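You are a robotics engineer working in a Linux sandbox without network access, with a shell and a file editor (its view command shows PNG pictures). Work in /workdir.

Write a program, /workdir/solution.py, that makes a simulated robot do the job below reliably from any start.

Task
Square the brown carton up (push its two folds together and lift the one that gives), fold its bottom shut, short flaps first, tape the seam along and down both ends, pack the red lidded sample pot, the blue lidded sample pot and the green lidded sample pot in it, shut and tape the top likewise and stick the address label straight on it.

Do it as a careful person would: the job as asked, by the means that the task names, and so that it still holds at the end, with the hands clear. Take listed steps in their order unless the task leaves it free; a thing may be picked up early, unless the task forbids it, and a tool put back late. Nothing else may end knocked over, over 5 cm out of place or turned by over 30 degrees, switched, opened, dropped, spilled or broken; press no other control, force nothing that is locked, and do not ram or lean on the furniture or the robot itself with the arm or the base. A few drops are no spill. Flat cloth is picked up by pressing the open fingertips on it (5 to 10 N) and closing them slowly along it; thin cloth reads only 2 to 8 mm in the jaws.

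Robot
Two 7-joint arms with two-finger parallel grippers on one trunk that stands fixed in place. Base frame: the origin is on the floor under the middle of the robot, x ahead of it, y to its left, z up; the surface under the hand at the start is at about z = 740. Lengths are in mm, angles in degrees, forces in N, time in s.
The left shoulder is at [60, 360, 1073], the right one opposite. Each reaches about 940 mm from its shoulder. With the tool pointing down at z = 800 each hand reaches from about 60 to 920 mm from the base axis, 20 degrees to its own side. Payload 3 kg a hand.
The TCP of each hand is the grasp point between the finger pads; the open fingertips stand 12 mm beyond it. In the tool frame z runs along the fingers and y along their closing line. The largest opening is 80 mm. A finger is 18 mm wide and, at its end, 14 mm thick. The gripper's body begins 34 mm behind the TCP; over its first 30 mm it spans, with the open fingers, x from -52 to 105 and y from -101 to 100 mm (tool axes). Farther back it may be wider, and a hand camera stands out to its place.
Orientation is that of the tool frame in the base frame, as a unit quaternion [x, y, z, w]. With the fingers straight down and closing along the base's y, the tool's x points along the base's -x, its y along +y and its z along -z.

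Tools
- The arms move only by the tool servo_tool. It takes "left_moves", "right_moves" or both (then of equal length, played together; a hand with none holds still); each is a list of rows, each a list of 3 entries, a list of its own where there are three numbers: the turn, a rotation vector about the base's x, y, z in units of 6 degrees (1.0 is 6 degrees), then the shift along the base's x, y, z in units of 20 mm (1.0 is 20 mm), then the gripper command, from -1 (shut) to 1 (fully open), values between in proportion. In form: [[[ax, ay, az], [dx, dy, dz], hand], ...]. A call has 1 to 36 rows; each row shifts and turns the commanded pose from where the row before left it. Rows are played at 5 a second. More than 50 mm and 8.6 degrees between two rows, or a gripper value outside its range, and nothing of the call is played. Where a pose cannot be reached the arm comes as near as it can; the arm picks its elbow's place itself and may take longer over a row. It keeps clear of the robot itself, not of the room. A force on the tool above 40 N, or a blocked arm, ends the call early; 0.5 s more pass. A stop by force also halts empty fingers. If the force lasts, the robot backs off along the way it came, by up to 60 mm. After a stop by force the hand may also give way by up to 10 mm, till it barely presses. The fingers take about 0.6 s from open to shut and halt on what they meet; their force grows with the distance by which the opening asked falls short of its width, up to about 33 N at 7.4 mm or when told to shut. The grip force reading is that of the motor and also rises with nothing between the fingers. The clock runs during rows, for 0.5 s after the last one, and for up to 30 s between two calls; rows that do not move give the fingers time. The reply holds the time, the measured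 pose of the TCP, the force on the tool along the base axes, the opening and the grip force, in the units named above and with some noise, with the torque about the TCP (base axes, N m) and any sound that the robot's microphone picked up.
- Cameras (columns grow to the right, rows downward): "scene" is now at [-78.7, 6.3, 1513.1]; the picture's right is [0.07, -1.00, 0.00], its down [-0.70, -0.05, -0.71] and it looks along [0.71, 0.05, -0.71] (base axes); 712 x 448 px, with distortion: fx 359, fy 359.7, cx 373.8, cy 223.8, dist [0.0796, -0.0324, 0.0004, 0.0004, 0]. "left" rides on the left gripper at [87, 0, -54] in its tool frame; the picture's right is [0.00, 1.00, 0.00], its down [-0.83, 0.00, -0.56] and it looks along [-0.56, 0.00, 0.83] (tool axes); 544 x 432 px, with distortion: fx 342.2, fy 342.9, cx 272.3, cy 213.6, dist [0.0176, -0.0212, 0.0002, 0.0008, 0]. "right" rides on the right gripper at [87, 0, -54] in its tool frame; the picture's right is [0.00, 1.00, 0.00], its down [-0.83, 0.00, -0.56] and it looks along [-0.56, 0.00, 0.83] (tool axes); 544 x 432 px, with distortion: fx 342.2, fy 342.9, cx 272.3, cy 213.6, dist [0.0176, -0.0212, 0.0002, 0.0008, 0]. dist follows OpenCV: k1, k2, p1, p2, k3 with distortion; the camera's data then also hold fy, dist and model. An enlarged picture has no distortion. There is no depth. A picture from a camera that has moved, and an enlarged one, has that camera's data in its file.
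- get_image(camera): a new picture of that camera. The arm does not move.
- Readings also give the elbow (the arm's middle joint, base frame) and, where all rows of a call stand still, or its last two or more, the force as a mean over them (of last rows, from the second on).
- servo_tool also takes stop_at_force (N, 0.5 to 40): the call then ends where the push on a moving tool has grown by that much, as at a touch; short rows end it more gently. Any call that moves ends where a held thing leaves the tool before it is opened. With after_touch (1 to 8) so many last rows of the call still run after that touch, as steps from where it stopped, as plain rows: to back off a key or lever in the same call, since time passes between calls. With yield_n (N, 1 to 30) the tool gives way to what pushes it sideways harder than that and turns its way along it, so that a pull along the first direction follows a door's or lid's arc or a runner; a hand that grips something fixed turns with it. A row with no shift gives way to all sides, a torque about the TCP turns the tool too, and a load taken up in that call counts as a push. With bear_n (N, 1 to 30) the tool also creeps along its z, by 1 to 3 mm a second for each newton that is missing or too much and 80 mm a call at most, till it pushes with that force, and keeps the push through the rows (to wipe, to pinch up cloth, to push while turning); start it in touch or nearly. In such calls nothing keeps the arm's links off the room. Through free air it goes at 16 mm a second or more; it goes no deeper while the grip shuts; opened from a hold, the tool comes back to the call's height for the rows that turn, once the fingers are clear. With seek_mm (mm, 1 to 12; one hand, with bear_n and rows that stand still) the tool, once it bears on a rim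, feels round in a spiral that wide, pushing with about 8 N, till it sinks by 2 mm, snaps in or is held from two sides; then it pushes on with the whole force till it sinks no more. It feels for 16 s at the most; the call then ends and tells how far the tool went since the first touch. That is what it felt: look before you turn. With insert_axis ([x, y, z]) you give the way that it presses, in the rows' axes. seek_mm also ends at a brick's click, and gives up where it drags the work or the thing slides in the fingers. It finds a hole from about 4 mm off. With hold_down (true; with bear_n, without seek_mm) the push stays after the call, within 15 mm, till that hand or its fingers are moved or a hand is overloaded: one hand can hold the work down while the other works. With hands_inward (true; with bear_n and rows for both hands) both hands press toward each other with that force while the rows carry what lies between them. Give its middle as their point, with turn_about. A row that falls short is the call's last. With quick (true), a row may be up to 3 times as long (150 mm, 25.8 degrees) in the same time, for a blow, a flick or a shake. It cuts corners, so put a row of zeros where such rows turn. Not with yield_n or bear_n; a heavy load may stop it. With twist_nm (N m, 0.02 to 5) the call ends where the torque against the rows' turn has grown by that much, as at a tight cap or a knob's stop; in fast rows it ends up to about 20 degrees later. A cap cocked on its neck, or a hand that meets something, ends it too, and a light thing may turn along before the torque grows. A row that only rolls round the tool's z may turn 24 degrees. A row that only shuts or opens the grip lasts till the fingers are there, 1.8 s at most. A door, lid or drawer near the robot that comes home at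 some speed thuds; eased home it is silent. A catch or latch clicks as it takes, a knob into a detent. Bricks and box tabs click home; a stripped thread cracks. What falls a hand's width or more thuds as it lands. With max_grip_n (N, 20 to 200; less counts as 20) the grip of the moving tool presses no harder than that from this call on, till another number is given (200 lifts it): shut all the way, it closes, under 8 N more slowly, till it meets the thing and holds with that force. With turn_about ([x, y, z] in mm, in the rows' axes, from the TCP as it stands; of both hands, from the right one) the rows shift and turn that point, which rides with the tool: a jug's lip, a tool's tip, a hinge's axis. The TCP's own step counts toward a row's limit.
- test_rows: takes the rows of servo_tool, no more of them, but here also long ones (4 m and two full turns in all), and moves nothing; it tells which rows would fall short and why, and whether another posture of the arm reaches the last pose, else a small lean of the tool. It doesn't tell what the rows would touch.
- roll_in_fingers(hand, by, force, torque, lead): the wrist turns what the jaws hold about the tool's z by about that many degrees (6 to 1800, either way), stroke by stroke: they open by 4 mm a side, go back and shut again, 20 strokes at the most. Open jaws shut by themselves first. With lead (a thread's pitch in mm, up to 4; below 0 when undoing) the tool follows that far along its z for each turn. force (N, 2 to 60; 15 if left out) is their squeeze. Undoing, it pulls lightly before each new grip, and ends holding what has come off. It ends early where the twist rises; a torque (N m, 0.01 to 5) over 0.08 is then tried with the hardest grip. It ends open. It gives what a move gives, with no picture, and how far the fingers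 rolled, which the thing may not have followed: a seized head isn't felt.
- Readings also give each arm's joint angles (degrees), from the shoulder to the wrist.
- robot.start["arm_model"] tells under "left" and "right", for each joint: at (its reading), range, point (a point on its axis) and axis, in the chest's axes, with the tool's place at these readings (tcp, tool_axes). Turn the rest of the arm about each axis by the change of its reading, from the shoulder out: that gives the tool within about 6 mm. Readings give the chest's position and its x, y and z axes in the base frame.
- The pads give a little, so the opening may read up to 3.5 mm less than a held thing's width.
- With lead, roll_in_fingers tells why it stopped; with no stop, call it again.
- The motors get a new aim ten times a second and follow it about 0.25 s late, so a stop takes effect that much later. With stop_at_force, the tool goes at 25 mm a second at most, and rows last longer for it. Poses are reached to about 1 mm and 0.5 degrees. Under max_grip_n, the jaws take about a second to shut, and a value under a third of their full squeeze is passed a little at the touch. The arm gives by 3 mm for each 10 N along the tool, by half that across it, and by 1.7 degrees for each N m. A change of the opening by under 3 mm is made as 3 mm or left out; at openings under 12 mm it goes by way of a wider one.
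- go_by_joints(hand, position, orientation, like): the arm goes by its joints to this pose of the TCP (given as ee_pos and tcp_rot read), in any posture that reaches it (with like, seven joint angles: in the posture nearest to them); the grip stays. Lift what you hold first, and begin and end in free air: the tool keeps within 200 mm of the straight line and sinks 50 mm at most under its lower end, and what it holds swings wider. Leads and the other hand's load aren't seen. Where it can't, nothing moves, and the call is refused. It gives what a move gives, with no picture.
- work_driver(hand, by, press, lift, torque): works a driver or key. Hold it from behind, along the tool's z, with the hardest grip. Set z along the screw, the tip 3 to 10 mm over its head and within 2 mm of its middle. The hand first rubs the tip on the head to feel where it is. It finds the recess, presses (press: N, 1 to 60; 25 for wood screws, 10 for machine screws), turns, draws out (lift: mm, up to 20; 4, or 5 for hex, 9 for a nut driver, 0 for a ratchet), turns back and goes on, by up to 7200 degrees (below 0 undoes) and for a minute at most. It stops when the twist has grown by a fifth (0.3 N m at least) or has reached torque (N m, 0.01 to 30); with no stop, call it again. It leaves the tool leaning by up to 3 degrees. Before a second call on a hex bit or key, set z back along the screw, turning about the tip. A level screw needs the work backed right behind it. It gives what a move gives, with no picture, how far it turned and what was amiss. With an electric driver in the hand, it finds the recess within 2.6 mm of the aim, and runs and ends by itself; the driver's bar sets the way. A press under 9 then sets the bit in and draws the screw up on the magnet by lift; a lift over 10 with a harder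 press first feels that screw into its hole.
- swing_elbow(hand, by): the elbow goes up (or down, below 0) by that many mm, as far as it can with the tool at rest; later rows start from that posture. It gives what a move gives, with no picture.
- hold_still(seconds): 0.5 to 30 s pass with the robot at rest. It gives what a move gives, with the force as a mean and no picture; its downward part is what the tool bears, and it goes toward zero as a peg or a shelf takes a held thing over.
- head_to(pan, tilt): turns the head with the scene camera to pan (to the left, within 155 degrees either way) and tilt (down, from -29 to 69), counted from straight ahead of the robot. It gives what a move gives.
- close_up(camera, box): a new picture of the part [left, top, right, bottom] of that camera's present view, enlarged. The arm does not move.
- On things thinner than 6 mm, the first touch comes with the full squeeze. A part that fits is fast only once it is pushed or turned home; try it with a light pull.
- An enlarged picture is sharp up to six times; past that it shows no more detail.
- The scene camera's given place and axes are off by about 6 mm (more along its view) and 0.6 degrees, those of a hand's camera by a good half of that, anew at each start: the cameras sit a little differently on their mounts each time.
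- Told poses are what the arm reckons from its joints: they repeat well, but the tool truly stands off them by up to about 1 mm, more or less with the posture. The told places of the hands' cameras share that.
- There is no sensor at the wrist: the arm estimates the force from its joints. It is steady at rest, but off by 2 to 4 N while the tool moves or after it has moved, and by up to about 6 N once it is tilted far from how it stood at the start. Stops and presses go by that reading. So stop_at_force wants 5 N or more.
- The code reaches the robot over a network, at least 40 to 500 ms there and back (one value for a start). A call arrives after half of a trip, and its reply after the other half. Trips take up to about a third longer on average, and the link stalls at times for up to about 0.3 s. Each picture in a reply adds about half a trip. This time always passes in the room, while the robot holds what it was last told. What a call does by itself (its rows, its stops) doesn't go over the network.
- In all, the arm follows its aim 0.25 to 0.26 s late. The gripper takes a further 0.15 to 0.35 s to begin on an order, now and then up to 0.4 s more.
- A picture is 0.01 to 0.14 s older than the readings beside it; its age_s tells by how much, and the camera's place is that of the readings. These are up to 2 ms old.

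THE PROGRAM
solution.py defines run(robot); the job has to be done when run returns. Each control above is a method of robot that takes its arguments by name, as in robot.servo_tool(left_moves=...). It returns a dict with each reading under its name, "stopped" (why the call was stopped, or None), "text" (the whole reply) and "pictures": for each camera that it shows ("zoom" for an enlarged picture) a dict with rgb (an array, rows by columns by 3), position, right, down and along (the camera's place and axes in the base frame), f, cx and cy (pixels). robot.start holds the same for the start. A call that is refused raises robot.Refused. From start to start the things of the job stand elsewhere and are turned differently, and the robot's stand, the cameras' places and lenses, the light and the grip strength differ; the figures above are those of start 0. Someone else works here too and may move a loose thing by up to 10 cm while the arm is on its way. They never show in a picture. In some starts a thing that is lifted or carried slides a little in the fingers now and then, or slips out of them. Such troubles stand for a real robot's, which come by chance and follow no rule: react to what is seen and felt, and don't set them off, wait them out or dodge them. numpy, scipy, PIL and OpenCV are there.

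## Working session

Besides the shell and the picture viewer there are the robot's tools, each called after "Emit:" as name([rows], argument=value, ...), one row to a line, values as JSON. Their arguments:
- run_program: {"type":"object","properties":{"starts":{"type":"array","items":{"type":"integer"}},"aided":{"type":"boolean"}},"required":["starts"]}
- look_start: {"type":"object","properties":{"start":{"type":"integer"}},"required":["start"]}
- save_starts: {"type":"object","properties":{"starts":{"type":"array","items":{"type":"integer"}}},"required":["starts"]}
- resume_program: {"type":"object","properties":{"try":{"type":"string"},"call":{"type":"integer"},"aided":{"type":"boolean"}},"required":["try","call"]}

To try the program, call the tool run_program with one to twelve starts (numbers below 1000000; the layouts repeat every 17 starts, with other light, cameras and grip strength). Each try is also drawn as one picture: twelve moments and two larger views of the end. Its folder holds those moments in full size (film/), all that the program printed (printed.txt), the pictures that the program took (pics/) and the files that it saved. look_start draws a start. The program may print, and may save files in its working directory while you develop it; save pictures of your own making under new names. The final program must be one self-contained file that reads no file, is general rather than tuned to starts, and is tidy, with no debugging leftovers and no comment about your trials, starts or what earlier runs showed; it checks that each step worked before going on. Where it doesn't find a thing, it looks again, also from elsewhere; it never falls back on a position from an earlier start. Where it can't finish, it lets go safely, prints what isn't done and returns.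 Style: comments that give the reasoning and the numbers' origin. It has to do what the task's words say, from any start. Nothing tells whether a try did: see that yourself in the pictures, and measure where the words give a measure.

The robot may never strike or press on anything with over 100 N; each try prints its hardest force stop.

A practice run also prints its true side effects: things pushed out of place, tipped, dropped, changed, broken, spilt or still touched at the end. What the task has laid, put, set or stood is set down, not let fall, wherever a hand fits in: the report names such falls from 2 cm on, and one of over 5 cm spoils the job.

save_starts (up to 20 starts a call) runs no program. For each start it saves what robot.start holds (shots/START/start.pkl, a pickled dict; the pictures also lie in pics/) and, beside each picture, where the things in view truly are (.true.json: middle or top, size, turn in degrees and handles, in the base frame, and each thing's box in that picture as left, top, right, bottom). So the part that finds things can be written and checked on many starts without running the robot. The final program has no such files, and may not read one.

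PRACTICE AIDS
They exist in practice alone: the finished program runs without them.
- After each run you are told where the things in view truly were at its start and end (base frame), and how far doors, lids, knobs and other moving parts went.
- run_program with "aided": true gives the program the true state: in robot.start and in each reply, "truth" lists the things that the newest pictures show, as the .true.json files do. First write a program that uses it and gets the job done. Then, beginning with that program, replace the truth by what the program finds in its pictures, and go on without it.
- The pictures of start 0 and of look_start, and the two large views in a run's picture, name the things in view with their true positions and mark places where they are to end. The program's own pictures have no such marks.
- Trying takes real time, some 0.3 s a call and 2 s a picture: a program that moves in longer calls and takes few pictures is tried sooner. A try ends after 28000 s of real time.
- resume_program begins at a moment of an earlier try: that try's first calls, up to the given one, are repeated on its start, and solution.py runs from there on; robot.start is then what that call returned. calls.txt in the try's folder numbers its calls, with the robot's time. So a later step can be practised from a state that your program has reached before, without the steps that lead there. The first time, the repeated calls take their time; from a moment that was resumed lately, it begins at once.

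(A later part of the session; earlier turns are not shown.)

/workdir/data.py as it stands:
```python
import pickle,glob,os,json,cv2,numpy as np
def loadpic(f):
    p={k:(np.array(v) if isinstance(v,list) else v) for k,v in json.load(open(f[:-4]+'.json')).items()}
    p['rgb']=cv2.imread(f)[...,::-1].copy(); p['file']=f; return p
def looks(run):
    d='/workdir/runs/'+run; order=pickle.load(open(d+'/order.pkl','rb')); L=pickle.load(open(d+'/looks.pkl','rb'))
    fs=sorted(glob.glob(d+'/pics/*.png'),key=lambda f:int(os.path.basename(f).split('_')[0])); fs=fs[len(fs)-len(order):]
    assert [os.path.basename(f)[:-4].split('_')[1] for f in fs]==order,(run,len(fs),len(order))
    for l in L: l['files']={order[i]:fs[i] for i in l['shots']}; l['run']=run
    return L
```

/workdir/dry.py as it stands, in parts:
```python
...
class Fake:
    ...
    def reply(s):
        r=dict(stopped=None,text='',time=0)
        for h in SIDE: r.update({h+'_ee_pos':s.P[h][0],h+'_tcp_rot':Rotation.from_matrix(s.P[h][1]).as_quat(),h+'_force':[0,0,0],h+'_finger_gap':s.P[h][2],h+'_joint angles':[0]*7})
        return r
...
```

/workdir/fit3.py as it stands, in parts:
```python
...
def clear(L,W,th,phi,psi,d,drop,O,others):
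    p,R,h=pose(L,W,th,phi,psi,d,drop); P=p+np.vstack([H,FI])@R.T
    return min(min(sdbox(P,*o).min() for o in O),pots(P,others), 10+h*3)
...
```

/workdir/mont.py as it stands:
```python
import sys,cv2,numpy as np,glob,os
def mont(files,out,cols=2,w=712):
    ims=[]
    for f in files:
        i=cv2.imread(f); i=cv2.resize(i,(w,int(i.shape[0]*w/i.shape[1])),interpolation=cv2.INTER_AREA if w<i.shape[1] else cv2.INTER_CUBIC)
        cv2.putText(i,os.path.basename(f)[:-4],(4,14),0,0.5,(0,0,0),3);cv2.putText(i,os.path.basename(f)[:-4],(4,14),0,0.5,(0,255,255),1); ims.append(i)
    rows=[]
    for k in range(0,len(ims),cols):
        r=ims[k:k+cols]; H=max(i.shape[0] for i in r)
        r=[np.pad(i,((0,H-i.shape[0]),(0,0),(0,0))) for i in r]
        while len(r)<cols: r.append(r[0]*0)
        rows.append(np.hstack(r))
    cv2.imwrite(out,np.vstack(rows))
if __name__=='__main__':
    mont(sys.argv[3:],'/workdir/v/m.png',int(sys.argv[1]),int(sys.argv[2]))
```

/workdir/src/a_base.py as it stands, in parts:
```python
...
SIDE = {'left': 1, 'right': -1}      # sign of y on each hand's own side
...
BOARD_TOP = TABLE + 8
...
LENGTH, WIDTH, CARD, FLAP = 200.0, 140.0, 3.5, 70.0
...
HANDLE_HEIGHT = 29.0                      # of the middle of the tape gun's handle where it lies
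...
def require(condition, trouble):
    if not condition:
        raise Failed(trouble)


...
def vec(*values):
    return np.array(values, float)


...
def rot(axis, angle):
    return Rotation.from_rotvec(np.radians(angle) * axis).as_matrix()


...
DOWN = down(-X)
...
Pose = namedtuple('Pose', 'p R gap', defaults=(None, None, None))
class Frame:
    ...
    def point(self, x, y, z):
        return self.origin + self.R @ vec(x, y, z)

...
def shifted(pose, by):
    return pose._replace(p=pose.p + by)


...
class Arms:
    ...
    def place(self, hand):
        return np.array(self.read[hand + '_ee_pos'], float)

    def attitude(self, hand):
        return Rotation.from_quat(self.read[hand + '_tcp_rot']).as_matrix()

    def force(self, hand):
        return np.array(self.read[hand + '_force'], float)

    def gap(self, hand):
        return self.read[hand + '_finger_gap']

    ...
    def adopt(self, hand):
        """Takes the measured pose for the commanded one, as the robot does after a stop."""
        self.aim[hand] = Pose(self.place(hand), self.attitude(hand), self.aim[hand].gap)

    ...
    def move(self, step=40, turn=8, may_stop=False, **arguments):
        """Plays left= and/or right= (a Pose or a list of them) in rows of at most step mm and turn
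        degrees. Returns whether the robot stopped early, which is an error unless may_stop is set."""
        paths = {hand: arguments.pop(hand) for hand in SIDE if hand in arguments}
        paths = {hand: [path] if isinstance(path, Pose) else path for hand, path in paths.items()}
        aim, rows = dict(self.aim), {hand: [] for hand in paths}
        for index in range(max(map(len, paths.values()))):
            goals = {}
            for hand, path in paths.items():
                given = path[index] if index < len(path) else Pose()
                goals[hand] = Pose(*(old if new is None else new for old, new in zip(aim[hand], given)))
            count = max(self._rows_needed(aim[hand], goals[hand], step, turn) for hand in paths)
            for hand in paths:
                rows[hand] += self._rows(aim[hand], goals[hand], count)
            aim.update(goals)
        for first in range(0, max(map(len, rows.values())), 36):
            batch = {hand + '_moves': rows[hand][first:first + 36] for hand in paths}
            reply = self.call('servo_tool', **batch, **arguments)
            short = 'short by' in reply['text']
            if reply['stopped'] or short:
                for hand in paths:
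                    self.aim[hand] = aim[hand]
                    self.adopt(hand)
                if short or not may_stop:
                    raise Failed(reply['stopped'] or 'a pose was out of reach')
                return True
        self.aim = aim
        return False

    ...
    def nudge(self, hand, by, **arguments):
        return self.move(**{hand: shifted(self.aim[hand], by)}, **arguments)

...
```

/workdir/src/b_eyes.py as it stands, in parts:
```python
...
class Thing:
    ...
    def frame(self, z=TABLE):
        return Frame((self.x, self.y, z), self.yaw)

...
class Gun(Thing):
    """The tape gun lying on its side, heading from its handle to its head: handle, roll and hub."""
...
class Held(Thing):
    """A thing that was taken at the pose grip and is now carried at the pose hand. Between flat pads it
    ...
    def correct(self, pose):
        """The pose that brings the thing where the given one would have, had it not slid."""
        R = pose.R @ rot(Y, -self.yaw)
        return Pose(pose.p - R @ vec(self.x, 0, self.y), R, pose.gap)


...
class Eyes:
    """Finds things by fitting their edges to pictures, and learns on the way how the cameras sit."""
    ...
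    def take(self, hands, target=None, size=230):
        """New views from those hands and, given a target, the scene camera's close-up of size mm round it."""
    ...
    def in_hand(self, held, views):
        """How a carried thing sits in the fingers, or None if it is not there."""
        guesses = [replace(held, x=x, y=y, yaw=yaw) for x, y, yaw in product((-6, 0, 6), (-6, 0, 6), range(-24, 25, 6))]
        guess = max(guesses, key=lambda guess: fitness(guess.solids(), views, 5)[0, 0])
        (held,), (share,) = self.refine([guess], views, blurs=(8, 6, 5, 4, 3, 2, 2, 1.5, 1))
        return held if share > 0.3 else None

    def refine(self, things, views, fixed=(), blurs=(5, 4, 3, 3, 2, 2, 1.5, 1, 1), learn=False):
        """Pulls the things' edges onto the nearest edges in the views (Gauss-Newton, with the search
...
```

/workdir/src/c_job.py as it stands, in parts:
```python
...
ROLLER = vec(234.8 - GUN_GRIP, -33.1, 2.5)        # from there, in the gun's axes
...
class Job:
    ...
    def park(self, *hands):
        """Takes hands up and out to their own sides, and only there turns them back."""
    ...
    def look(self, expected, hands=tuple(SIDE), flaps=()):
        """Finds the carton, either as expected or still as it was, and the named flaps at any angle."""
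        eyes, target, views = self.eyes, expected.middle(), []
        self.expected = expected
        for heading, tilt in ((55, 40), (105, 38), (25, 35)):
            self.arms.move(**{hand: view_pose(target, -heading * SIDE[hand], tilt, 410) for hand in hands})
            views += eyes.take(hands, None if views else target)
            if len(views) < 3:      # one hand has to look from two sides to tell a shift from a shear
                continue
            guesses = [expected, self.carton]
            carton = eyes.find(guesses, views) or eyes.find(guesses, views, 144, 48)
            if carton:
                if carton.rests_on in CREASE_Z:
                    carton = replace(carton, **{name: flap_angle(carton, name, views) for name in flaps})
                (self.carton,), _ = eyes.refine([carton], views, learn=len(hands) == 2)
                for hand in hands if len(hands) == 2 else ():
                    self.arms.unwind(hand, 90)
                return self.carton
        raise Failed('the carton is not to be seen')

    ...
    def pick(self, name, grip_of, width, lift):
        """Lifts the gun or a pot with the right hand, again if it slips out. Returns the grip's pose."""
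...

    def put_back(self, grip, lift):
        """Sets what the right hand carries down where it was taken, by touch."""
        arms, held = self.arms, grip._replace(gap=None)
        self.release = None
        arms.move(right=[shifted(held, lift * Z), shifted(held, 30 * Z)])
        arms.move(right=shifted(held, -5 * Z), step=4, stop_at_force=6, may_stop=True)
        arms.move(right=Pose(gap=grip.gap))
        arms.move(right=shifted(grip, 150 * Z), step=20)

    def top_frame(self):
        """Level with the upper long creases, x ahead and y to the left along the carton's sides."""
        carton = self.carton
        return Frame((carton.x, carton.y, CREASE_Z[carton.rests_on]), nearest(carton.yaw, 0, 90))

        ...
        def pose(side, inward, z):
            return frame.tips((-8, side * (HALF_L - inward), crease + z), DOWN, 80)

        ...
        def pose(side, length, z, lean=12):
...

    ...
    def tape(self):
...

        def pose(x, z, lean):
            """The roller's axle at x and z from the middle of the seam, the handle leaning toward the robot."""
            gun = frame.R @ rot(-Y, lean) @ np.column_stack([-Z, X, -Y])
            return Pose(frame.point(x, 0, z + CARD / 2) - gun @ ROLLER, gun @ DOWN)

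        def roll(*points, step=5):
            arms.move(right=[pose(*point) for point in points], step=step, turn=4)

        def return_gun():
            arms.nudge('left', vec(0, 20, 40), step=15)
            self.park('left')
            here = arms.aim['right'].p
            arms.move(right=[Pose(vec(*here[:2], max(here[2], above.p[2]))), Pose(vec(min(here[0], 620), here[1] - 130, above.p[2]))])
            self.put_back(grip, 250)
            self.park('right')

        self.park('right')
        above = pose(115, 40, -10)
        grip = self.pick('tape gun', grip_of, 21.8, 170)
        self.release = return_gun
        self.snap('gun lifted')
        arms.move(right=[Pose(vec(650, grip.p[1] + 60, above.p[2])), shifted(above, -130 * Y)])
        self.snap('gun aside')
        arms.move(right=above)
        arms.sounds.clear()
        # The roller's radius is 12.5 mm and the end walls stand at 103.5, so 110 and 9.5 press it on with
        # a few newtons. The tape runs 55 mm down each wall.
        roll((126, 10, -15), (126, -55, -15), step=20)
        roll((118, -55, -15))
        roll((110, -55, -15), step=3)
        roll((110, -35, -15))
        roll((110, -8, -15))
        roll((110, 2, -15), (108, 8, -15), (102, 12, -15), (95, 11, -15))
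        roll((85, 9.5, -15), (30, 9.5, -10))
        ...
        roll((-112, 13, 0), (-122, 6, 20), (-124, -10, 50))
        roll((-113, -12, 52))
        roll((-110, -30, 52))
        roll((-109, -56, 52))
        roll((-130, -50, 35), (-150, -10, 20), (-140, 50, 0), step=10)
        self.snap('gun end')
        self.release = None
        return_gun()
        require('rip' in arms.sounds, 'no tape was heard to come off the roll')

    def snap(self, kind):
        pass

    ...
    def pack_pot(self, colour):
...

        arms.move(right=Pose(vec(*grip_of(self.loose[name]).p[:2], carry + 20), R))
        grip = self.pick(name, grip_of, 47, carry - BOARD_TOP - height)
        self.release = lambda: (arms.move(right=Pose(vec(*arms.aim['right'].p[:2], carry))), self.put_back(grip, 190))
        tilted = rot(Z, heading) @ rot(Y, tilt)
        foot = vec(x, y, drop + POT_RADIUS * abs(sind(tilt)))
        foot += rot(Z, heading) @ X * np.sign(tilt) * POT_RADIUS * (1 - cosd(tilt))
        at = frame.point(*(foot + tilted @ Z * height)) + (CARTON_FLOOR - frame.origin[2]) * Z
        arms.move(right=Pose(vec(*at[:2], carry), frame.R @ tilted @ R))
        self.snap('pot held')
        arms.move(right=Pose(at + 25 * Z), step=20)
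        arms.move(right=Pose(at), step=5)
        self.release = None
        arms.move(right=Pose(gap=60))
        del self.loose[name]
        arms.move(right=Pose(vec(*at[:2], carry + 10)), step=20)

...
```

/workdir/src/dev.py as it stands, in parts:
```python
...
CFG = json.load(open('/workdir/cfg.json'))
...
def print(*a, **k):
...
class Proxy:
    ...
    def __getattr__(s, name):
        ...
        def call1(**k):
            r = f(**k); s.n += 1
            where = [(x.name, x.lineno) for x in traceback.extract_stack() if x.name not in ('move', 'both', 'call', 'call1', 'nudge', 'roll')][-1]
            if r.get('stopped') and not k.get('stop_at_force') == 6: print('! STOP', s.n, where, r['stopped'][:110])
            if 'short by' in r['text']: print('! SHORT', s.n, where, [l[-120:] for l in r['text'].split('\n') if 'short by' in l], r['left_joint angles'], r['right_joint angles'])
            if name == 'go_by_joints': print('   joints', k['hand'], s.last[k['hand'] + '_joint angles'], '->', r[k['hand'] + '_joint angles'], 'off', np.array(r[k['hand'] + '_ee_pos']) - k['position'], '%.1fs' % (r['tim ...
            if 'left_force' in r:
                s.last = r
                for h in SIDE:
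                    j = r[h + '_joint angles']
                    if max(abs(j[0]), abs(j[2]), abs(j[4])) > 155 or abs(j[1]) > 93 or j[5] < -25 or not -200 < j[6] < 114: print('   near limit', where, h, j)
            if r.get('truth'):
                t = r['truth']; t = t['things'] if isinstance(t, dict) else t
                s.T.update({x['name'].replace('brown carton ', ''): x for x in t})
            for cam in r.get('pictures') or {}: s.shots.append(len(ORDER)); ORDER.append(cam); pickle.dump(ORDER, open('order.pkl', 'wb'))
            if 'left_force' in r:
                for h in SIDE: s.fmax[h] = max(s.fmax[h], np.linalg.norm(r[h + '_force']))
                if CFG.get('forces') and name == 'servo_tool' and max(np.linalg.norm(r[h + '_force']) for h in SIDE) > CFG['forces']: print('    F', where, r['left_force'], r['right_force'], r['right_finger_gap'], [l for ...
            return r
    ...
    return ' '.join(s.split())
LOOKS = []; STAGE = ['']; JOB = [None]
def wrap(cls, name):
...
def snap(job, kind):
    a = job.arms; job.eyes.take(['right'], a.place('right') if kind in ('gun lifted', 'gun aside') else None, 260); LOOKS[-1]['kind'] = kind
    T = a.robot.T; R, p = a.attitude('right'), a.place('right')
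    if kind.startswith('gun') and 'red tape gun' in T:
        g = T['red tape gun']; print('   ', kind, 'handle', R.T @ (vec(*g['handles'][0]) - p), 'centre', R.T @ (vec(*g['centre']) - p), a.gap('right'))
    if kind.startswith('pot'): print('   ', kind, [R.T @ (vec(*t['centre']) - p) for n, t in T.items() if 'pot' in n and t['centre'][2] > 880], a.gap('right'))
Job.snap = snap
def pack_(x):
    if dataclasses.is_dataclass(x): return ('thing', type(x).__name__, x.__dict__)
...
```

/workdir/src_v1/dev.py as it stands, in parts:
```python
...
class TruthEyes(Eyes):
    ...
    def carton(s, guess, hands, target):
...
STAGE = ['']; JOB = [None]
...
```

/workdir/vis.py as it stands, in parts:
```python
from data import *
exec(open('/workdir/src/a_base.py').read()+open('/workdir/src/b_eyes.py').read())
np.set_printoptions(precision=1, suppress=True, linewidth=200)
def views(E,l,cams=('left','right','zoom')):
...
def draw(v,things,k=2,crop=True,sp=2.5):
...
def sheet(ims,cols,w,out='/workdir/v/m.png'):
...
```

```bash
cd /workdir; cat > t10.py <<'P'
from vis import *
import sys
ims=[]
RUNS=sys.argv[1:] or ['061_start1','061_start7','063_start2','063_start4','063_start8','063_start9']
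for r in RUNS:
    L=looks(r)
    for l in L:
        if l['kind'] in ('gun aside',):
            E=Eyes(None); E.mounts[:],E.known=l['mounts'],l['known']; V=views(E,l); a=E.arms
            R,p=a.attitude('right'),a.place('right'); g=l['T'].get('red tape gun')
            if not g: continue
            h,c=R.T@(vec(*g['handles'][0])-p),R.T@(vec(*g['centre'])-p)
            d=h-c; yaw=-np.degrees(np.arctan2(d[2],d[0])); t=(h-rot(Y,yaw)@vec(58,0,-2))
            gun=Gun(0,0); grip=Pose(vec(58,0,BOARD_TOP+HANDLE_HEIGHT-2),DOWN)
            held=Held(0,0,0,gun,grip,Pose(p,R))
            out=[]
            for W in (V,V[:1],V[1:]):
                f=E.in_hand(held,W); (f2,),(q,)=E.refine([f or held],W)
                out.append('%s q%.2f'%(np.array([f.x-t[0],f.y-t[2],f.yaw-yaw]) if f else None,q))
                if W is V: ims+=[draw(v,[f or held],k=1,crop=v.camera=='scene') for v in V]
            print(r,l['n'],'true',np.array([t[0],t[2],yaw]),*out)
sheet(ims[:16],8,200)
P
python3 t10.py
```

```text
061_start1 121 true [ 0.3  0.1 -0.1] [ 0.2  0.5 -0.4] q0.52 [-0.3  2.4  0.8] q0.40 [-0.7 -0.7  0.1] q0.53
061_start1 295 true [-0.4 -1.7 -0. ] [ 1.9  1.6 -0.5] q0.60 [0.4 3.5 0.6] q0.46 [ 0.4  0.3 -0. ] q0.62
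061_start7 123 true [-0.1  0.4  0.5] [-0.9  0.4 -0.3] q0.55 None q0.39 [-1.  -1.2  0.1] q0.57
061_start7 320 true [ 0.3 -0.3 -0.1] [-1.5  1.3  0.5] q0.65 [-6.5  2.6  1.1] q0.43 [-1.4 -0.2  1. ] q0.68
063_start2 122 true [ 0.  -0.9  0.2] [ 0.4  2.  -0.2] q0.53 [-0.1  3.3  0.5] q0.57 [0.1 1.3 0. ] q0.52
063_start2 304 true [ 1.7 -0.3 -0. ] [-1.2  1.5 -0.1] q0.61 [-1.7  3.3  1.1] q0.52 [-1.5  0.9  0.1] q0.61
063_start4 123 true [-0.1 -0.3  3.8] [-1.9 -0.5  0.5] q0.52 [-6.   5.   1.6] q0.30 [-1.8 -0.3  0.4] q0.54
063_start4 296 true [ 0.7 -1.   0.2] [-2.8  1.4 -0. ] q0.54 None q0.34 [-2.4  0.1  0.3] q0.57
063_start8 122 true [-1.7 -0.5  0.2] [ 0.6  1.7 -0.5] q0.49 [-4.4  3.6  0.3] q0.57 [-0.  -0.6  0.3] q0.57
063_start8 312 true [-1.2 -0.7  0.2] [ 0.1  1.7 -0.6] q0.52 [-5.   4.6  1.1] q0.58 [-0.6 -0.2  0.3] q0.60
063_start9 123 true [-1.6 -0.5 -0.3] [-1.   2.1  0. ] q0.52 [-4.5  3.1  0.5] q0.47 [-1.8  1.6  0.3] q0.51
063_start9 304 true [-1.5  0.8 -0.1] [-2.   0.8  0.5] q0.57 [-4.5  3.5  0.9] q0.54 [-1.9  1.1  0.4] q0.58
```

View /workdir/v/m.png

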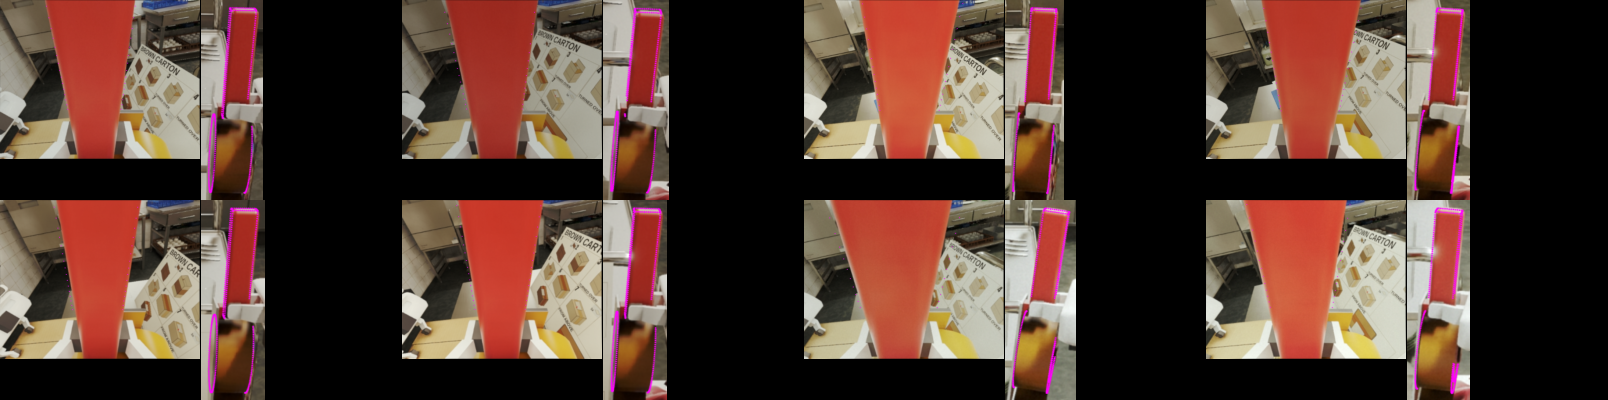

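```bash
cd /workdir; grep -h "rip" runs/06[13]*/log.txt | sed "s/'rip', //g" ; python3 - <<'P'
p='src/a_base.py'; s=open(p).read()
old=s[s.index("            short = 'short by' in reply['text']"):s.index("                if short or not may_stop:")]
new='''            short = 'short by' in reply['text']
            if reply['stopped'] or short:
                self.aim = aim
                for hand in SIDE if reply['stopped'] else paths:      # a stop also slackens the other hand
                    self.adopt(hand)
'''
s=s.replace(old,new)
open(p,'w').write(s)

p='src/c_job.py'; s=open(p).read()
s=s.replace("for heading, tilt in ((55, 40), (105, 38), (25, 35)):","for heading, tilt in ((55, 40), (105, 38), (75, 50)):")
a=s.index("    def put_back("); b=s.index("    def top_frame(")
s=s[:a]+'''    def put_back(self, grip, lift):
        """Sets what the right hand carries down where it was taken, by touch."""
        arms, held = self.arms, grip._replace(gap=None)
        self.release = None
        if arms.gap('right') > 10:      # else it has slipped out on the way
            arms.move(right=[shifted(held, lift * Z), shifted(held, 30 * Z)])
            arms.move(right=shifted(held, -5 * Z), step=4, stop_at_force=6, may_stop=True)
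            arms.move(right=Pose(gap=grip.gap))
            arms.move(right=shifted(grip, 150 * Z), step=20)

'''+s[b:]
a=s.index("        def pose(x, z, lean):\n            \"\"\"The roller"); b=s.index("        # The roller's radius")
s=s[:a]+'''        def pose(x, z, lean):
            """The roller's axle at x and z from the middle of the seam, the handle leaning toward the robot."""
            gun = frame.R @ rot(-Y, lean) @ np.column_stack([-Z, X, -Y])
            return held.correct(Pose(frame.point(x, 0, z + CARD / 2) - gun @ ROLLER, gun @ DOWN))

        def roll(*points, step=5):
            arms.move(right=[pose(*point) for point in points], step=step, turn=4)

        def return_gun():
            # The left hand holds on till the gun is down, in case the tape still joins it to the carton.
            x, y, z = arms.aim['right'].p
            arms.move(right=[Pose(vec(x, y, max(z, aside.p[2]))), Pose(vec(min(x, 620), y - 130, aside.p[2]))])
            self.put_back(held.correct(grip), 250)
            arms.nudge('left', vec(0, 20, 40), step=15)
            self.park()

        hold = arms.aim['left']
        self.park('right')
        grip = self.pick('tape gun', grip_of, 21.8, 170)
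        held = Held(0, 0, 0, self.loose['tape gun'], grip)
        aside = shifted(pose(115, 40, -10), -130 * Y)
        self.release = return_gun
        self.snap('gun lifted')
        arms.move(right=[Pose(vec(650, grip.p[1] + 60, aside.p[2])), aside])
        self.snap('gun aside')
        # Upright beside the carton, it shows the scene camera whether it has slid in the fingers.
        seen = self.eyes.in_hand(replace(held, hand=aside), self.eyes.take((), aside.p, 260))
        require(seen, 'the tape gun sits badly in the hand')
        held = seen
        arms.move(left=hold, right=pose(115, 40, -10))
        require(arms.force('left')[2] > 11, 'the left hand does not hold the carton against the pull of the tape')
        arms.sounds.clear()
'''+s[b:]
s=s.replace("""        require('rip' in arms.sounds, 'no tape was heard to come off the roll')""","""        require({'rip', 'snap'} <= set(arms.sounds), 'no tape was heard to come off the roll and be cut')""")
s=s.replace("""        arms.move(right=Pose(vec(*at[:2], carry), frame.R @ tilted @ R))
""","""        arms.move(right=[Pose(vec(*at[:2], carry), frame.R @ rot(Z, heading) @ R), Pose(R=frame.R @ tilted @ R)])
""")
open(p,'w').write(s)
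p='src/dev.py'; s=open(p).read()
s=s.replace("print('   ', kind, 'handle', R.T @ (vec(*g['handles'][0]) - p), 'centre', R.T @ (vec(*g['centre']) - p), a.gap('right'))","""h, c = R.T @ (vec(*g['handles'][0]) - p), R.T @ (vec(*g['centre']) - p); d = h - c; yaw = -np.degrees(np.arctan2(d[2], d[0])); t = h - rot(Y, yaw) @ vec(58, 0, -2); v = vec(t[0], t[2], yaw)
        ch = abs(v - GUN[0]).max() if kind != 'gun lifted' else abs(v).max() - 1; GUN[0] = v
        print('!   slid' if ch > 2.2 or abs(h[1]) > 3 else '   ', kind, v, 'y %.0f' % h[1], a.gap('right'), 'FL', a.force('left'), T.get('brown carton', {}).get('centre'))""")
s=s.replace("LOOKS = []; STAGE","GUN = [0]; LOOKS = []; STAGE")
s=s.replace("job.eyes.take(['right'], a.place('right') if kind in ('gun lifted', 'gun aside') else None, 260)","job.eyes.take(['right'])")
s=s.replace("    if kind.startswith('pot'): print('   ', kind, [R.T @ (vec(*t['centre']) - p) for n, t in T.items() if 'pot' in n and t['centre'][2] > 880], a.gap('right'))","""    if kind.startswith('pot'):
        for n, t in T.items():
            if 'pot' in n and t['centre'][2] > 880: v = R.T @ (vec(*t['centre']) - p); print('!   slid' if abs(v - (-6.5, 0, 22)).max() > 4 else '   ', kind, v, t.get('tilt'), a.gap('right'))""")
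open(p,'w').write(s)
P
./mk stop=11 from 63:8 10
```

```text
   fmax 15 10 ['snap']
   fmax 17 14 ['snap', 'snap', 'snap']
   fmax 18 10 ['snap']
   fmax 24 18 ['snap', 'snap']
   fmax 17 10 ['snap']
   fmax 20 12 ['snap', 'snap']
   fmax 22 8 ['snap']
   fmax 20 13 ['snap', 'snap']
   fmax 14 10 ['snap']
   fmax 18 16 ['snap']
   fmax 25 15 ['snap', 'snap', 'snap']
resume 063_start8 call 252
```

```bash
cd /workdir; python3 - <<'P'
p='src/dev.py'; s=open(p).read()
s=s.replace("            if 'left_force' in r:\n                s.last = r\n","            for l in r['text'].split('\\n'):\n                if l.startswith('heard:') and set(l[6:].replace(',', ' ').split()) - {'rip'}: print('!   heard' if 'thud' in l or 'crack' in l else '   heard', s.n, where, l[6:])\n            if 'left_force' in r:\n                s.last = r\n")
open(p,'w').write(s)
P
./mk stop=11 from 63:8 10; grep -n "roll((" solution.py
```

```text
resume 063_start8 call 252
451:                yield np.roll((a, b, c), axis), np.eye(3)[axis]
457:                    yield np.roll((a, b, c), axis), X
1362:        roll((126, 10, -15), (126, -55, -15), step=20)
1363:        roll((118, -55, -15))
1364:        roll((110, -55, -15), step=3)
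1365:        roll((110, -35, -15))
1366:        roll((110, -8, -15))
1367:        roll((110, 2, -15), (108, 8, -15), (102, 12, -15), (95, 11, -15))
1368:        roll((85, 9.5, -15), (30, 9.5, -10))
1371:        roll((-50, 9.5, 0), (-90, 9.5, 0), (-100, 11, 0))
1372:        roll((-112, 13, 0), (-122, 6, 20), (-124, -10, 50))
1373:        roll((-113, -12, 52))
1374:        roll((-110, -30, 52))
1375:        roll((-109, -56, 52))
1376:        roll((-130, -50, 35), (-150, -10, 20), (-140, 50, 0), step=10)
```

Emit:
resume_program(try="063_start8", call=252, aided=true)

```text
start 8: the program ran to its end; ended at 723 s after 84 calls; force stops 0; side effects: none; picture: runs/064_start8/film.png
truly, at the start (base frame, mm): brown carton middle [674.0, 63.0, 742.0], turned -93.0 degrees; red lidded sample pot middle [583.0, -229.0, 770.0], turned -91.0 degrees; brown carton inside top [625.0, 65.0, 813.0], turned -93.0 degrees; blue lidded sample pot middle [663.0, -230.0, 770.0], turned -91.0 degrees; green lidded sample pot middle [743.0, -231.0, 770.0], turned -91.0 degrees; address label middle [691.0, 291.0, 823.0], turned -55.0 degrees; label feeder middle [718.0, 310.0, 785.0], turned -55.0 degrees; brown carton left wall middle [676.0, 93.0, 748.0], turned to 2.0 degrees (shut 90.0, open 0.0); brown carton left bottom flap middle [588.0, 97.0, 748.0], turned to 0.0 degrees (shut 90.0, open 0.0); label board middle [705.0, 300.0, 744.0], turned -55.0 degrees; brown carton front bottom flap middle [583.0, 67.0, 742.0], turned to 0.0 degrees (shut 90.0, open 0.0); brown carton left top flap middle [763.0, 89.0, 748.0], turned to 0.0 degrees (shut 90.0, open 0.0); red tape gun middle [700.0, -355.0, 777.0], turned -1.0 degrees; brown carton front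 top flap middle [766.0, 59.0, 742.0], turned to 0.0 degrees (shut 90.0, open 0.0); sample board middle [707.0, -316.0, 744.0], turned -91.0 degrees; brown carton right bottom flap middle [579.0, -103.0, 744.0], turned to -0.0 degrees (shut 90.0, open 0.0)
truly, at the end (base frame, mm): brown carton middle [606.0, -79.0, 797.0], turned 177.0 degrees; address label middle [691.0, 291.0, 823.0], turned -55.0 degrees; brown carton back top flap middle [605.0, 29.0, 853.0], turned to 90.3 degrees (shut 90.0, open 0.0); brown carton front top flap middle [607.0, -44.0, 853.0], turned to 90.2 degrees (shut 90.0, open 0.0); brown carton right top flap middle [540.0, -3.0, 849.0], turned to 90.0 degrees (shut 90.0, open 0.0); brown carton left top flap middle [672.0, -13.0, 849.0], turned to 90.0 degrees (shut 90.0, open 0.0); brown carton back wall middle [607.0, 64.0, 797.0], turned to 92.7 degrees (shut 90.0, open 0.0); brown carton right wall middle [504.0, -2.0, 797.0], turned to 87.3 degrees (shut 90.0, open 0.0); brown carton left wall middle [708.0, -13.0, 797.0], turned to 87.3 degrees (shut 90.0, open 0.0); brown carton back bottom flap middle [605.0, 29.0, 742.0], turned to 90.0 degrees (shut 90.0, open 0.0); label feeder middle [718.0, 310.0, 785.0], turned -55.0 degrees
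truly, parts that move: brown carton left wall turns from 90 (shut) to 0 (open) degrees: 2 at the start, 2 to 135 on the way, 87.3 at the end; brown carton left bottom flap turns from 90 (shut) to 0 (open) degrees: 0 at the start, 0 to 172 on the way, 89.7 at the end; brown carton front bottom flap turns from 90 (shut) to 0 (open) degrees: 0 at the start, -0.2 to 90.4 on the way, 90 at the end; brown carton left top flap turns from 90 (shut) to 0 (open) degrees: 0 at the start, -105.5 to 136.1 on the way, 90 at the end; brown carton front top flap turns from 90 (shut) to 0 (open) degrees: 0 at the start, -123.5 to 90.3 on the way, 90.2 at the end; brown carton right bottom flap turns from 90 (shut) to 0 (open) degrees: -0 at the start, -0 to 172 on the way, 89.7 at the end; brown carton right wall turns from 90 (shut) to 0 (open) degrees: 2 at the start, 2 to 135 on the way, 87.3 at the end; brown carton back bottom flap turns from 90 (shut) to 0 (open) degrees: 0 at the start, 0 to 90.4 on the way, 90 at the end
10 shut and tape the top [call 252 t544]
   look shut_in_turn bottom [605.5 -7.7 -3.4 92.8 90. 90. 90. -63.1] err [-0. -0.2 -0.3 0.1 0. 0. -0.3 0.2] q 0.55
   look hold_seam bottom [605.7 -6.8 -3.6 93.1 90. 90. 40.5 90. ] err [ 0.2 0.4 -0.5 0.4 0. 0. -0.1 -0.3] q 0.55
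   look hold_seam bottom [605.3 -7.5 -3.1 92.9 90. 90. 90. 90. ] err [-0.2 -0. -0. 0.2 0. 0. -0.3 -0.3] q 0.65
   joints right [-45.4, -12.2, 46.5, 126.6, 10.0, 62.2, -4.3] -> [0.7, -8.4, 2.5, 126.8, 0.7, 61.5, 2.9] off [-0.2  0.   0.4] 2.2s 
   find approach tape gun [ 607.4 -375.9 -1. ] err [-0.6 0.1 -0. ] q 0.77 best 0.68
   still tape gun [ 609.6 -376.1 -0.6] err [ 1.6 -0.1 0.4] q 0.75 d 2.3
! STOP 291 ('pick', 878) stopped in row 8 (right hand): the held thing left the tool; the commanded pose is now the measured one
Trying again: the tape gun is not in the hand.
   find approach tape gun [ 593.5 -400.3 3.9] err [-0.5 0.7 -0.1] q 0.81 best 0.67
   still tape gun [ 595.5 -400.6 4.3] err [1.5 0.4 0.3] q 0.72 d 2.1
    gun lifted [-1.1 -1.1 -0.6] y 0 22.0 FL [0.3 4.1 5.3] [605.0, -79.0, 797.0]
    gun aside [-0.2 -0.3  0.4] y 0 22.0 FL [-1.2  3.2  6. ] [605.0, -79.0, 797.0]
   in hand held [-1.7 0.1 0.6] q 0.59
    gun mid [-1.1 -0.6 -0. ] y 0 22.0 FL [-4.   4.2 21.8] [605.0, -80.0, 797.0]
   heard 322 ('tape', 1375)  rip, snap, rip
   heard 323 ('tape', 1376)  snap
    gun end [-0.3  0.  -0. ] y 1 22.0 FL [-2.9  3.9 21. ] [605.0, -80.0, 797.0]
   joints left [-102.9, 30.9, 109.2, 125.4, -31.6, 68.8, 22.0] -> [12.6, -8.7, -14.2, 126.8, -2.6, 61.5, -0.3] off [ 0.3 -0.4  0.4] 4.6s 
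   look seal bottom [606.4 -7.8 -3.3 93. 90. 90. 90. 90. ] err [ 0.2 -0. -0.4 0.4 0. 0. -0.3 -0.2] q 0.42
   fmax 24 10 ['rip', 'rip', 'rip', 'rip', 'rip', 'rip', 'rip', 'rip', 'rip', 'snap', 'rip', 'snap']
```

```bash
cd /workdir; python3 - <<'P'
from data import *
from mont import mont
fs=[]
for r in ('064_start8','063_start2','063_start4','063_start9','061_start1','061_start7'):
    L=looks(r)
    l=[l for l in L if l['who'][-2:]==['seal','look'] ][-1]
    im=cv2.imread(l['files']['zoom']); h,w=im.shape[:2]
    cv2.imwrite('v/%s.png'%r,im[int(h*.15):int(h*.85),int(w*.28):int(w*.72)]); fs.append('v/%s.png'%r)
mont(fs,'v/m.png',6,270)
P
```

```text
(no output)
```

View /workdir/v/m.png

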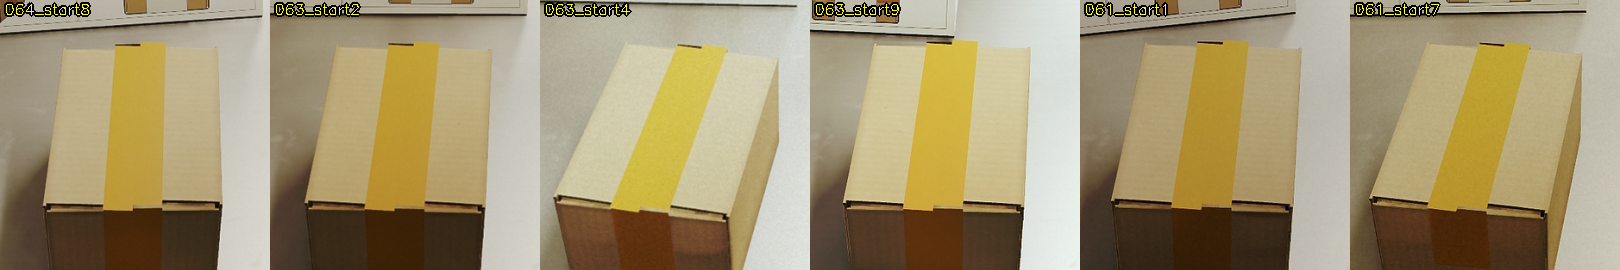

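```bash
cd /workdir; python3 - <<'P'
from data import *
from mont import mont
fs=[]
for r in ('064_start8','063_start2','063_start4','063_start9','061_start1','061_start7'):
  L=looks(r)
  for k,l in enumerate([l for l in L if l['who'][-2:]==['seal','look'] ]):
    im=cv2.imread(l['files']['zoom']); h,w=im.shape[:2]
    im=np.uint8(255*(im[int(h*.6):,int(w*.28):int(w*.72)]/255.)**0.55)
    cv2.imwrite('v/%s_%d.png'%(r,k),im); fs.append('v/%s_%d.png'%(r,k))
mont(fs,'v/m.png',6,270)
P
```

```text
(no output)
```

View /workdir/v/m.png

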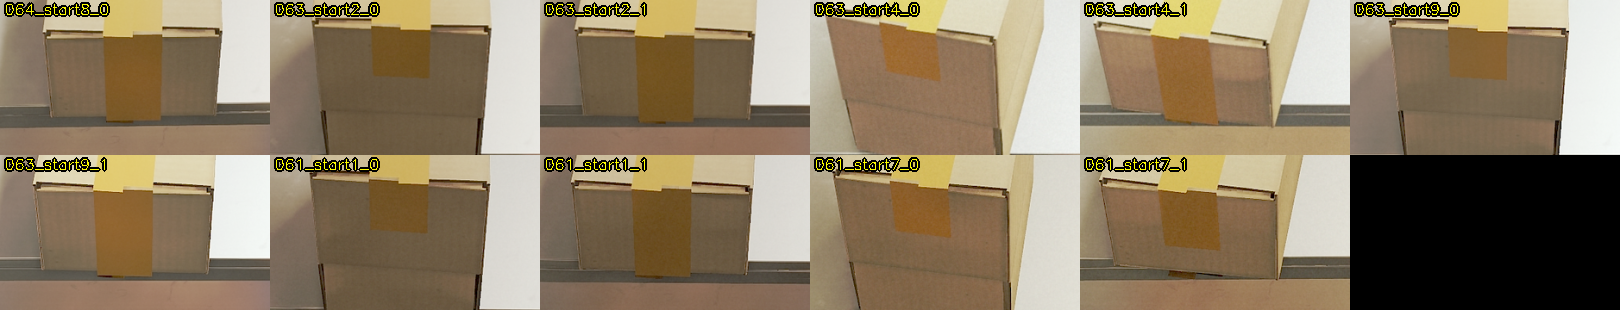

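```bash
cd /workdir; python3 - <<'P'
from data import *
from mont import mont
fs=[]
L=looks('061_start7')
for l in L:
    if l['n'] in (156,166,176,353) :
        for c in l['files']:
            im=cv2.imread(l['files'][c]); im=np.uint8(255*(im/255.)**0.7); h,w=im.shape[:2]
            if c=='zoom': im=im[int(h*.1):,int(w*.15):int(w*.85)]
            f='v/%d%s.png'%(l['n'],c); cv2.imwrite(f,im); fs.append(f)
mont(fs,'v/m.png',6,300)
P
```

```text
(no output)
```

View /workdir/v/m.png

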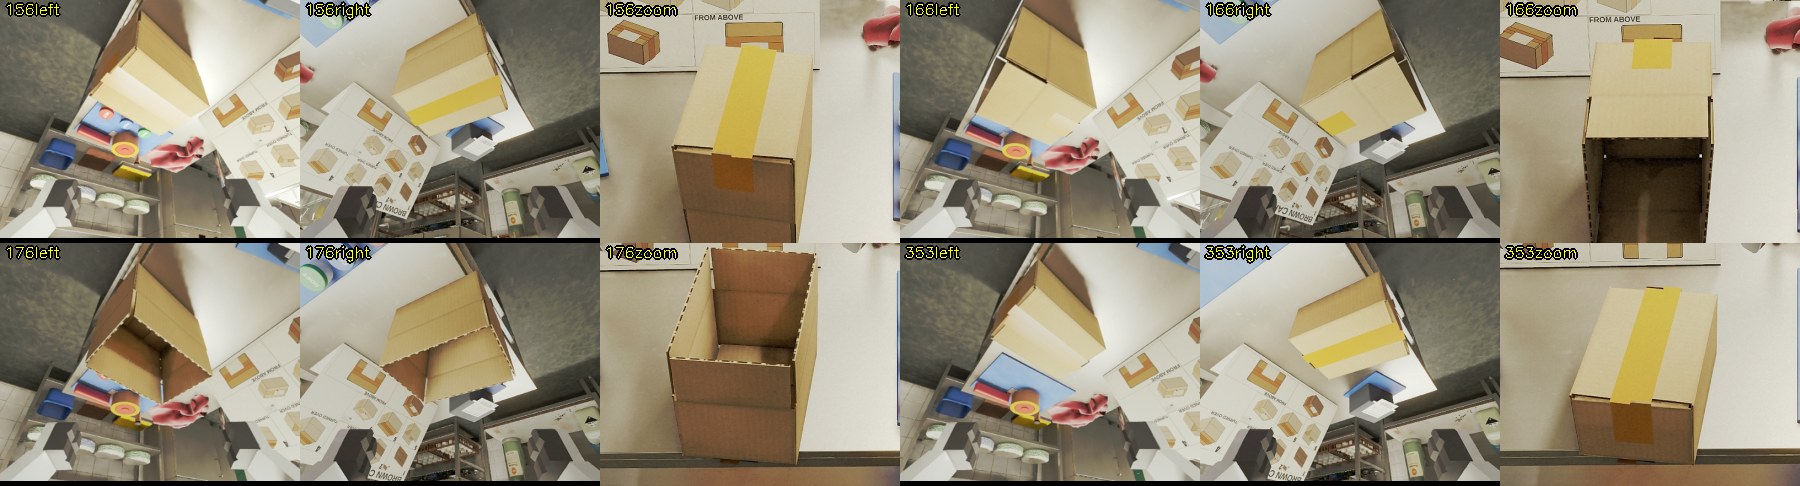

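```bash
cd /workdir; ./lg 061_start7 5 16 200; python3 - <<'P'
p='src/dev.py'; s=open(p).read()
s=s.replace("r['right_finger_gap'], [l for l","r['right_finger_gap'], np.round(r['right_ee_pos']), [l for l")
s=s.replace("and name == 'servo_tool' and max(","and name == 'servo_tool' and CFG.get('l0', 0) <= where[1] <= CFG.get('l1', 1e9) and max(")
open(p,'w').write(s)
P
./mk stop=6 forces=0.1 l0=1358 l1=1376 from 61:7 5
```

```text
5 shut and tape the bottom [call 89 t192]
 look hold_seam flaps [611.8 57.3 -9.2 86.6 90. 90. 41.6 90. ] err [ 0.3 0.6 -0.1 -0.8 -0.2 -1. -1.1 2.1] q 0.50
 look hold_seam flaps [613.1 55.9 -6.9 87.2 90. 90. 90. 90. ] err [ 1.8 -0.1 0.4 -0.2 -0.2 -1. -0.3 -0.3] q 0.50
 find approach tape gun [ 603.3 -310.2 -5.7] err [0.3 0.8 0.3] q 0.86 best 0.70
 still tape gun [ 605.1 -309.9 -5.7] err [2.1 1.1 0.3] q 0.85 d 1.8
 gun lifted handle [58.1 -0.1 -3.2] centre [-35.7 17. -3. ] 22.0
 gun aside handle [57.9 -0.3 -2.2] centre [-35.5 17.5 -1.3] 22.0
 gun mid handle [59.1 0.1 -3. ] centre [-34.4 17. -1.7] 22.0
 gun end handle [58.7 -0.1 -2.2] centre [-35.3 17. -2.2] 22.0
 look seal flaps [611. 59.3 -7.3 86.9 90. 90. 90. 90. ] err [-0.5 -0.1 -0. -0.4 -0.2 -0.9 -0.3 -0.2] q 0.43
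 fmax 18 10 ['rip', 'rip', 'rip', 'rip', 'rip', 'rip', 'rip', 'rip', 'rip', 'rip', 'snap']
6 turn the carton over [call 156 t337]
 look turn_over end [648.9 52. -0.7 89.8] err [-0.6 -3.5 -0.1 -0.2] q 0.44
 look turn_over bottom [605.2 56.2 -8.9 92.7 0.3 0. 1.1 1.4] err [-0.3 0.2 -0.5 0.3 -0.2 0. -0.3 -0. ] q 0.44
 fmax 7 7 
7 open the top flaps [call 176 t390]
resume 061_start7 call 89
```

Emit:
resume_program(try="061_start7", call=89, aided=true)

```text
start 7: the program ran to its end; ended at 335 s after 66 calls; force stops 0; side effects: none; picture: runs/065_start7/film.png
truly, at the start (base frame, mm): brown carton middle [726.0, 122.0, 742.0], turned -110.0 degrees; red lidded sample pot middle [592.0, -167.0, 770.0], turned -96.0 degrees; brown carton inside top [680.0, 138.0, 813.0], turned -110.0 degrees; blue lidded sample pot middle [672.0, -175.0, 770.0], turned -96.0 degrees; green lidded sample pot middle [751.0, -182.0, 770.0], turned -96.0 degrees; address label middle [698.0, 365.0, 823.0], turned -72.0 degrees; red tape gun middle [698.0, -302.0, 777.0], turned -5.0 degrees; sample board middle [708.0, -263.0, 744.0], turned -96.0 degrees; label feeder middle [729.0, 375.0, 785.0], turned -72.0 degrees; brown carton right wall middle [669.0, -39.0, 744.0], turned to 2.0 degrees (shut 90.0, open 0.0); brown carton left bottom flap middle [654.0, 180.0, 748.0], turned to 0.0 degrees (shut 90.0, open 0.0); brown carton right top flap middle [752.0, -68.0, 744.0], turned to -0.0 degrees (shut 90.0, open 0.0); label board middle [714.0, 370.0, 744.0], turned -72.0 degrees; brown carton back wall middle [680.0, -10.0, 751.0], turned to 178.0 degrees (shut 90.0, open 0.0); brown carton front bottom flap middle [640.0, 152.0, 742.0], turned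 to 0.0 degrees (shut 90.0, open 0.0); brown carton back top flap middle [766.0, -40.0, 751.0], turned to 0.0 degrees (shut 90.0, open 0.0)
truly, at the end (base frame, mm): brown carton middle [598.0, -16.0, 866.0], turned -7.0 degrees; red lidded sample pot middle [593.0, -167.0, 770.0], turned -96.0 degrees; brown carton inside top [608.0, 55.0, 916.0], turned -7.0 degrees; blue lidded sample pot middle [672.0, -175.0, 770.0], turned -96.0 degrees; green lidded sample pot middle [751.0, -183.0, 770.0], turned -96.0 degrees; address label middle [698.0, 365.0, 823.0], turned -72.0 degrees; brown carton front bottom flap middle [603.0, 20.0, 922.0], turned to 90.1 degrees (shut 90.0, open 0.0); brown carton left bottom flap middle [545.0, 62.0, 918.0], turned to 90.9 degrees (shut 90.0, open 0.0); brown carton back bottom flap middle [619.0, 90.0, 922.0], turned to 90.3 degrees (shut 90.0, open 0.0); brown carton right bottom flap middle [677.0, 48.0, 918.0], turned to 90.2 degrees (shut 90.0, open 0.0); brown carton left wall middle [510.0, 68.0, 866.0], turned to 87.2 degrees (shut 90.0, open 0.0); brown carton back wall middle [623.0, 126.0, 866.0], turned to 92.8 degrees (shut 90.0, open 0.0); brown carton front top flap middle [598.0, -15.0, 775.0], turned to 0.6 degrees (shut 90.0, open 0.0); brown carton left top flap middle [510.0, 68.0, 779.0], turned to 0.0 degrees (shut 90.0, open 0.0); brown carton back top flap middle [623.0, 125.0, 775.0], turned to 1.1 degrees (shut 90.0, open 0.0)
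truly, parts that move: brown carton right wall turns from 90 (shut) to 0 (open) degrees: 2 at the start, 2 to 135 on the way, 87.2 at the end; brown carton left bottom flap turns from 90 (shut) to 0 (open) degrees: 0 at the start, 0 to 172 on the way, 90.9 at the end; brown carton right top flap turns from 90 (shut) to 0 (open) degrees: -0 at the start, -0 to -0 on the way, -0 at the end; brown carton back wall turns from 90 (shut) to 0 (open) degrees: 178 at the start, 45 to 178 on the way, 92.8 at the end; brown carton front bottom flap turns from 90 (shut) to 0 (open) degrees: 0 at the start, -0.2 to 90.4 on the way, 90.1 at the end; brown carton back top flap turns from 90 (shut) to 0 (open) degrees: 0 at the start, 0 to 2 on the way, 1.1 at the end; brown carton left wall turns from 90 (shut) to 0 (open) degrees: 2 at the start, 2 to 135 on the way, 87.2 at the end; brown carton right bottom flap turns from 90 (shut) to 0 (open) degrees: -0 at the start, -0 to 172 on the way, 90.2 at the end
. 90. 41.7 90. ] err [-0.1 0.6 0.1 -0.9 -0.2 -1. -1.2 2.2] q 0.49
   look hold_seam flaps [611.3 55.6 -6.8 87.2 90. 90. 90. 90. ] err [ 1.6 -0. 0.6 -0.2 -0.2 -1. -0.3 -0.3] q 0.51
   joints right [59.7, -13.6, -52.9, 125.7, -12.2, 63.2, 13.2] -> [5.9, -8.3, -2.3, 126.9, -0.3, 61.1, 3.5] off [ 0.3  0.9 -0.2] 2.5s 
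   find approach tape gun [ 603.2 -310.1 -5.7] err [0.2 0.9 0.3] q 0.86 best 0.69
   still tape gun [ 605.2 -310.1 -5.6] err [2.2 0.9 0.4] q 0.83 d 2.0
    gun lifted [ 1.2 -0.6 -0.2] y -0 22.0 FL [-0.4 -0.4 15.3] [597.0, -15.0, 866.0]
    gun aside [ 0.4 -0.3  0.6] y -0 22.0 FL [ 0.6 -1.3 14.3] [598.0, -15.0, 866.0]
   in hand held [-1.1 -1. 0.7] q 0.56
    F ('tape', 1362) [-0.1, -0.6, 15.1] [2.7, -1.1, -4.3] 22.0 [ 815.   34. 1032.] []
    F ('tape', 1363) [0.2, -0.8, 14.9] [3.6, -0.3, -6.0] 22.0 [ 807.   36. 1031.] []
    F ('tape', 1364) [-0.2, -0.8, 14.8] [6.7, -0.1, -6.6] 22.0 [ 800.   36. 1032.] []
    F ('tape', 1365) [-0.6, -0.5, 15.1] [4.4, -1.8, -6.0] 22.0 [ 800.   36. 1052.] []
    F ('tape', 1366) [-0.5, -0.3, 15.2] [5.7, -1.0, -7.6] 22.0 [ 800.   37. 1079.] []
    F ('tape', 1367) [0.0, -0.5, 14.9] [1.8, 1.6, -4.8] 22.0 [ 784.   38. 1098.] []
    F ('tape', 1368) [0.3, -0.2, 14.8] [4.0, 1.2, 2.5] 22.0 [ 706.   48. 1103.] ['heard: rip, rip']
    gun mid [ 1.2 -0.1  0.7] y -0 22.0 FL [ 0.3 -0.2 14.8] [598.0, -15.0, 866.0]
    F ('tape', 1371) [-3.6, -0.7, 16.8] [4.1, 0.0, -4.8] 22.0 [ 545.   68. 1111.] ['heard: rip, rip, rip, rip, rip']
    F ('tape', 1372) [-2.9, -1.2, 16.6] [3.6, 0.0, -2.2] 22.0 [ 387.   88. 1061.] []
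    F ('tape', 1372) [-3.0, -0.9, 16.5] [1.3, -0.5, -3.2] 22.0 [ 376.   89. 1054.] []
    F ('tape', 1373) [-2.8, -1.6, 16.4] [-2.8, 0.3, -2.3] 22.0 [ 380.   89. 1047.] ['heard: rip']
    F ('tape', 1374) [-1.7, -2.2, 16.4] [-2.1, 2.3, -1.9] 22.0 [ 383.   88. 1029.] ['heard: rip']
    F ('tape', 1375) [-1.8, -2.1, 16.4] [-1.5, 1.3, -3.8] 22.2 [ 384.   88. 1004.] ['heard: rip']
   heard 142 ('tape', 1376)  snap
    F ('tape', 1376) [-2.0, -1.4, 16.5] [1.3, 0.9, -5.2] 22.0 [ 506.   73. 1152.] ['heard: snap']
    gun end [ 0.  -0.2  0.7] y 0 22.0 FL [-2.  -1.4 16.5] [598.0, -16.0, 866.0]
   joints left [-110.3, 22.8, 113.7, 126.1, -23.2, 65.4, 15.2] -> [12.4, -8.8, -14.1, 127.0, -2.6, 61.4, -0.4] off [-0.2 -0.4  0.6] 4.7s 
   look seal flaps [610. 54.9 -7.3 87.1 90. 90. 90. 90. ] err [-0.7 -0.1 0. -0.2 -0.2 -0.9 -0.3 -0.1] q 0.43
   fmax 18 10 ['rip', 'rip', 'rip', 'rip', 'rip', 'rip', 'rip', 'rip', 'rip', 'rip', 'snap']
```

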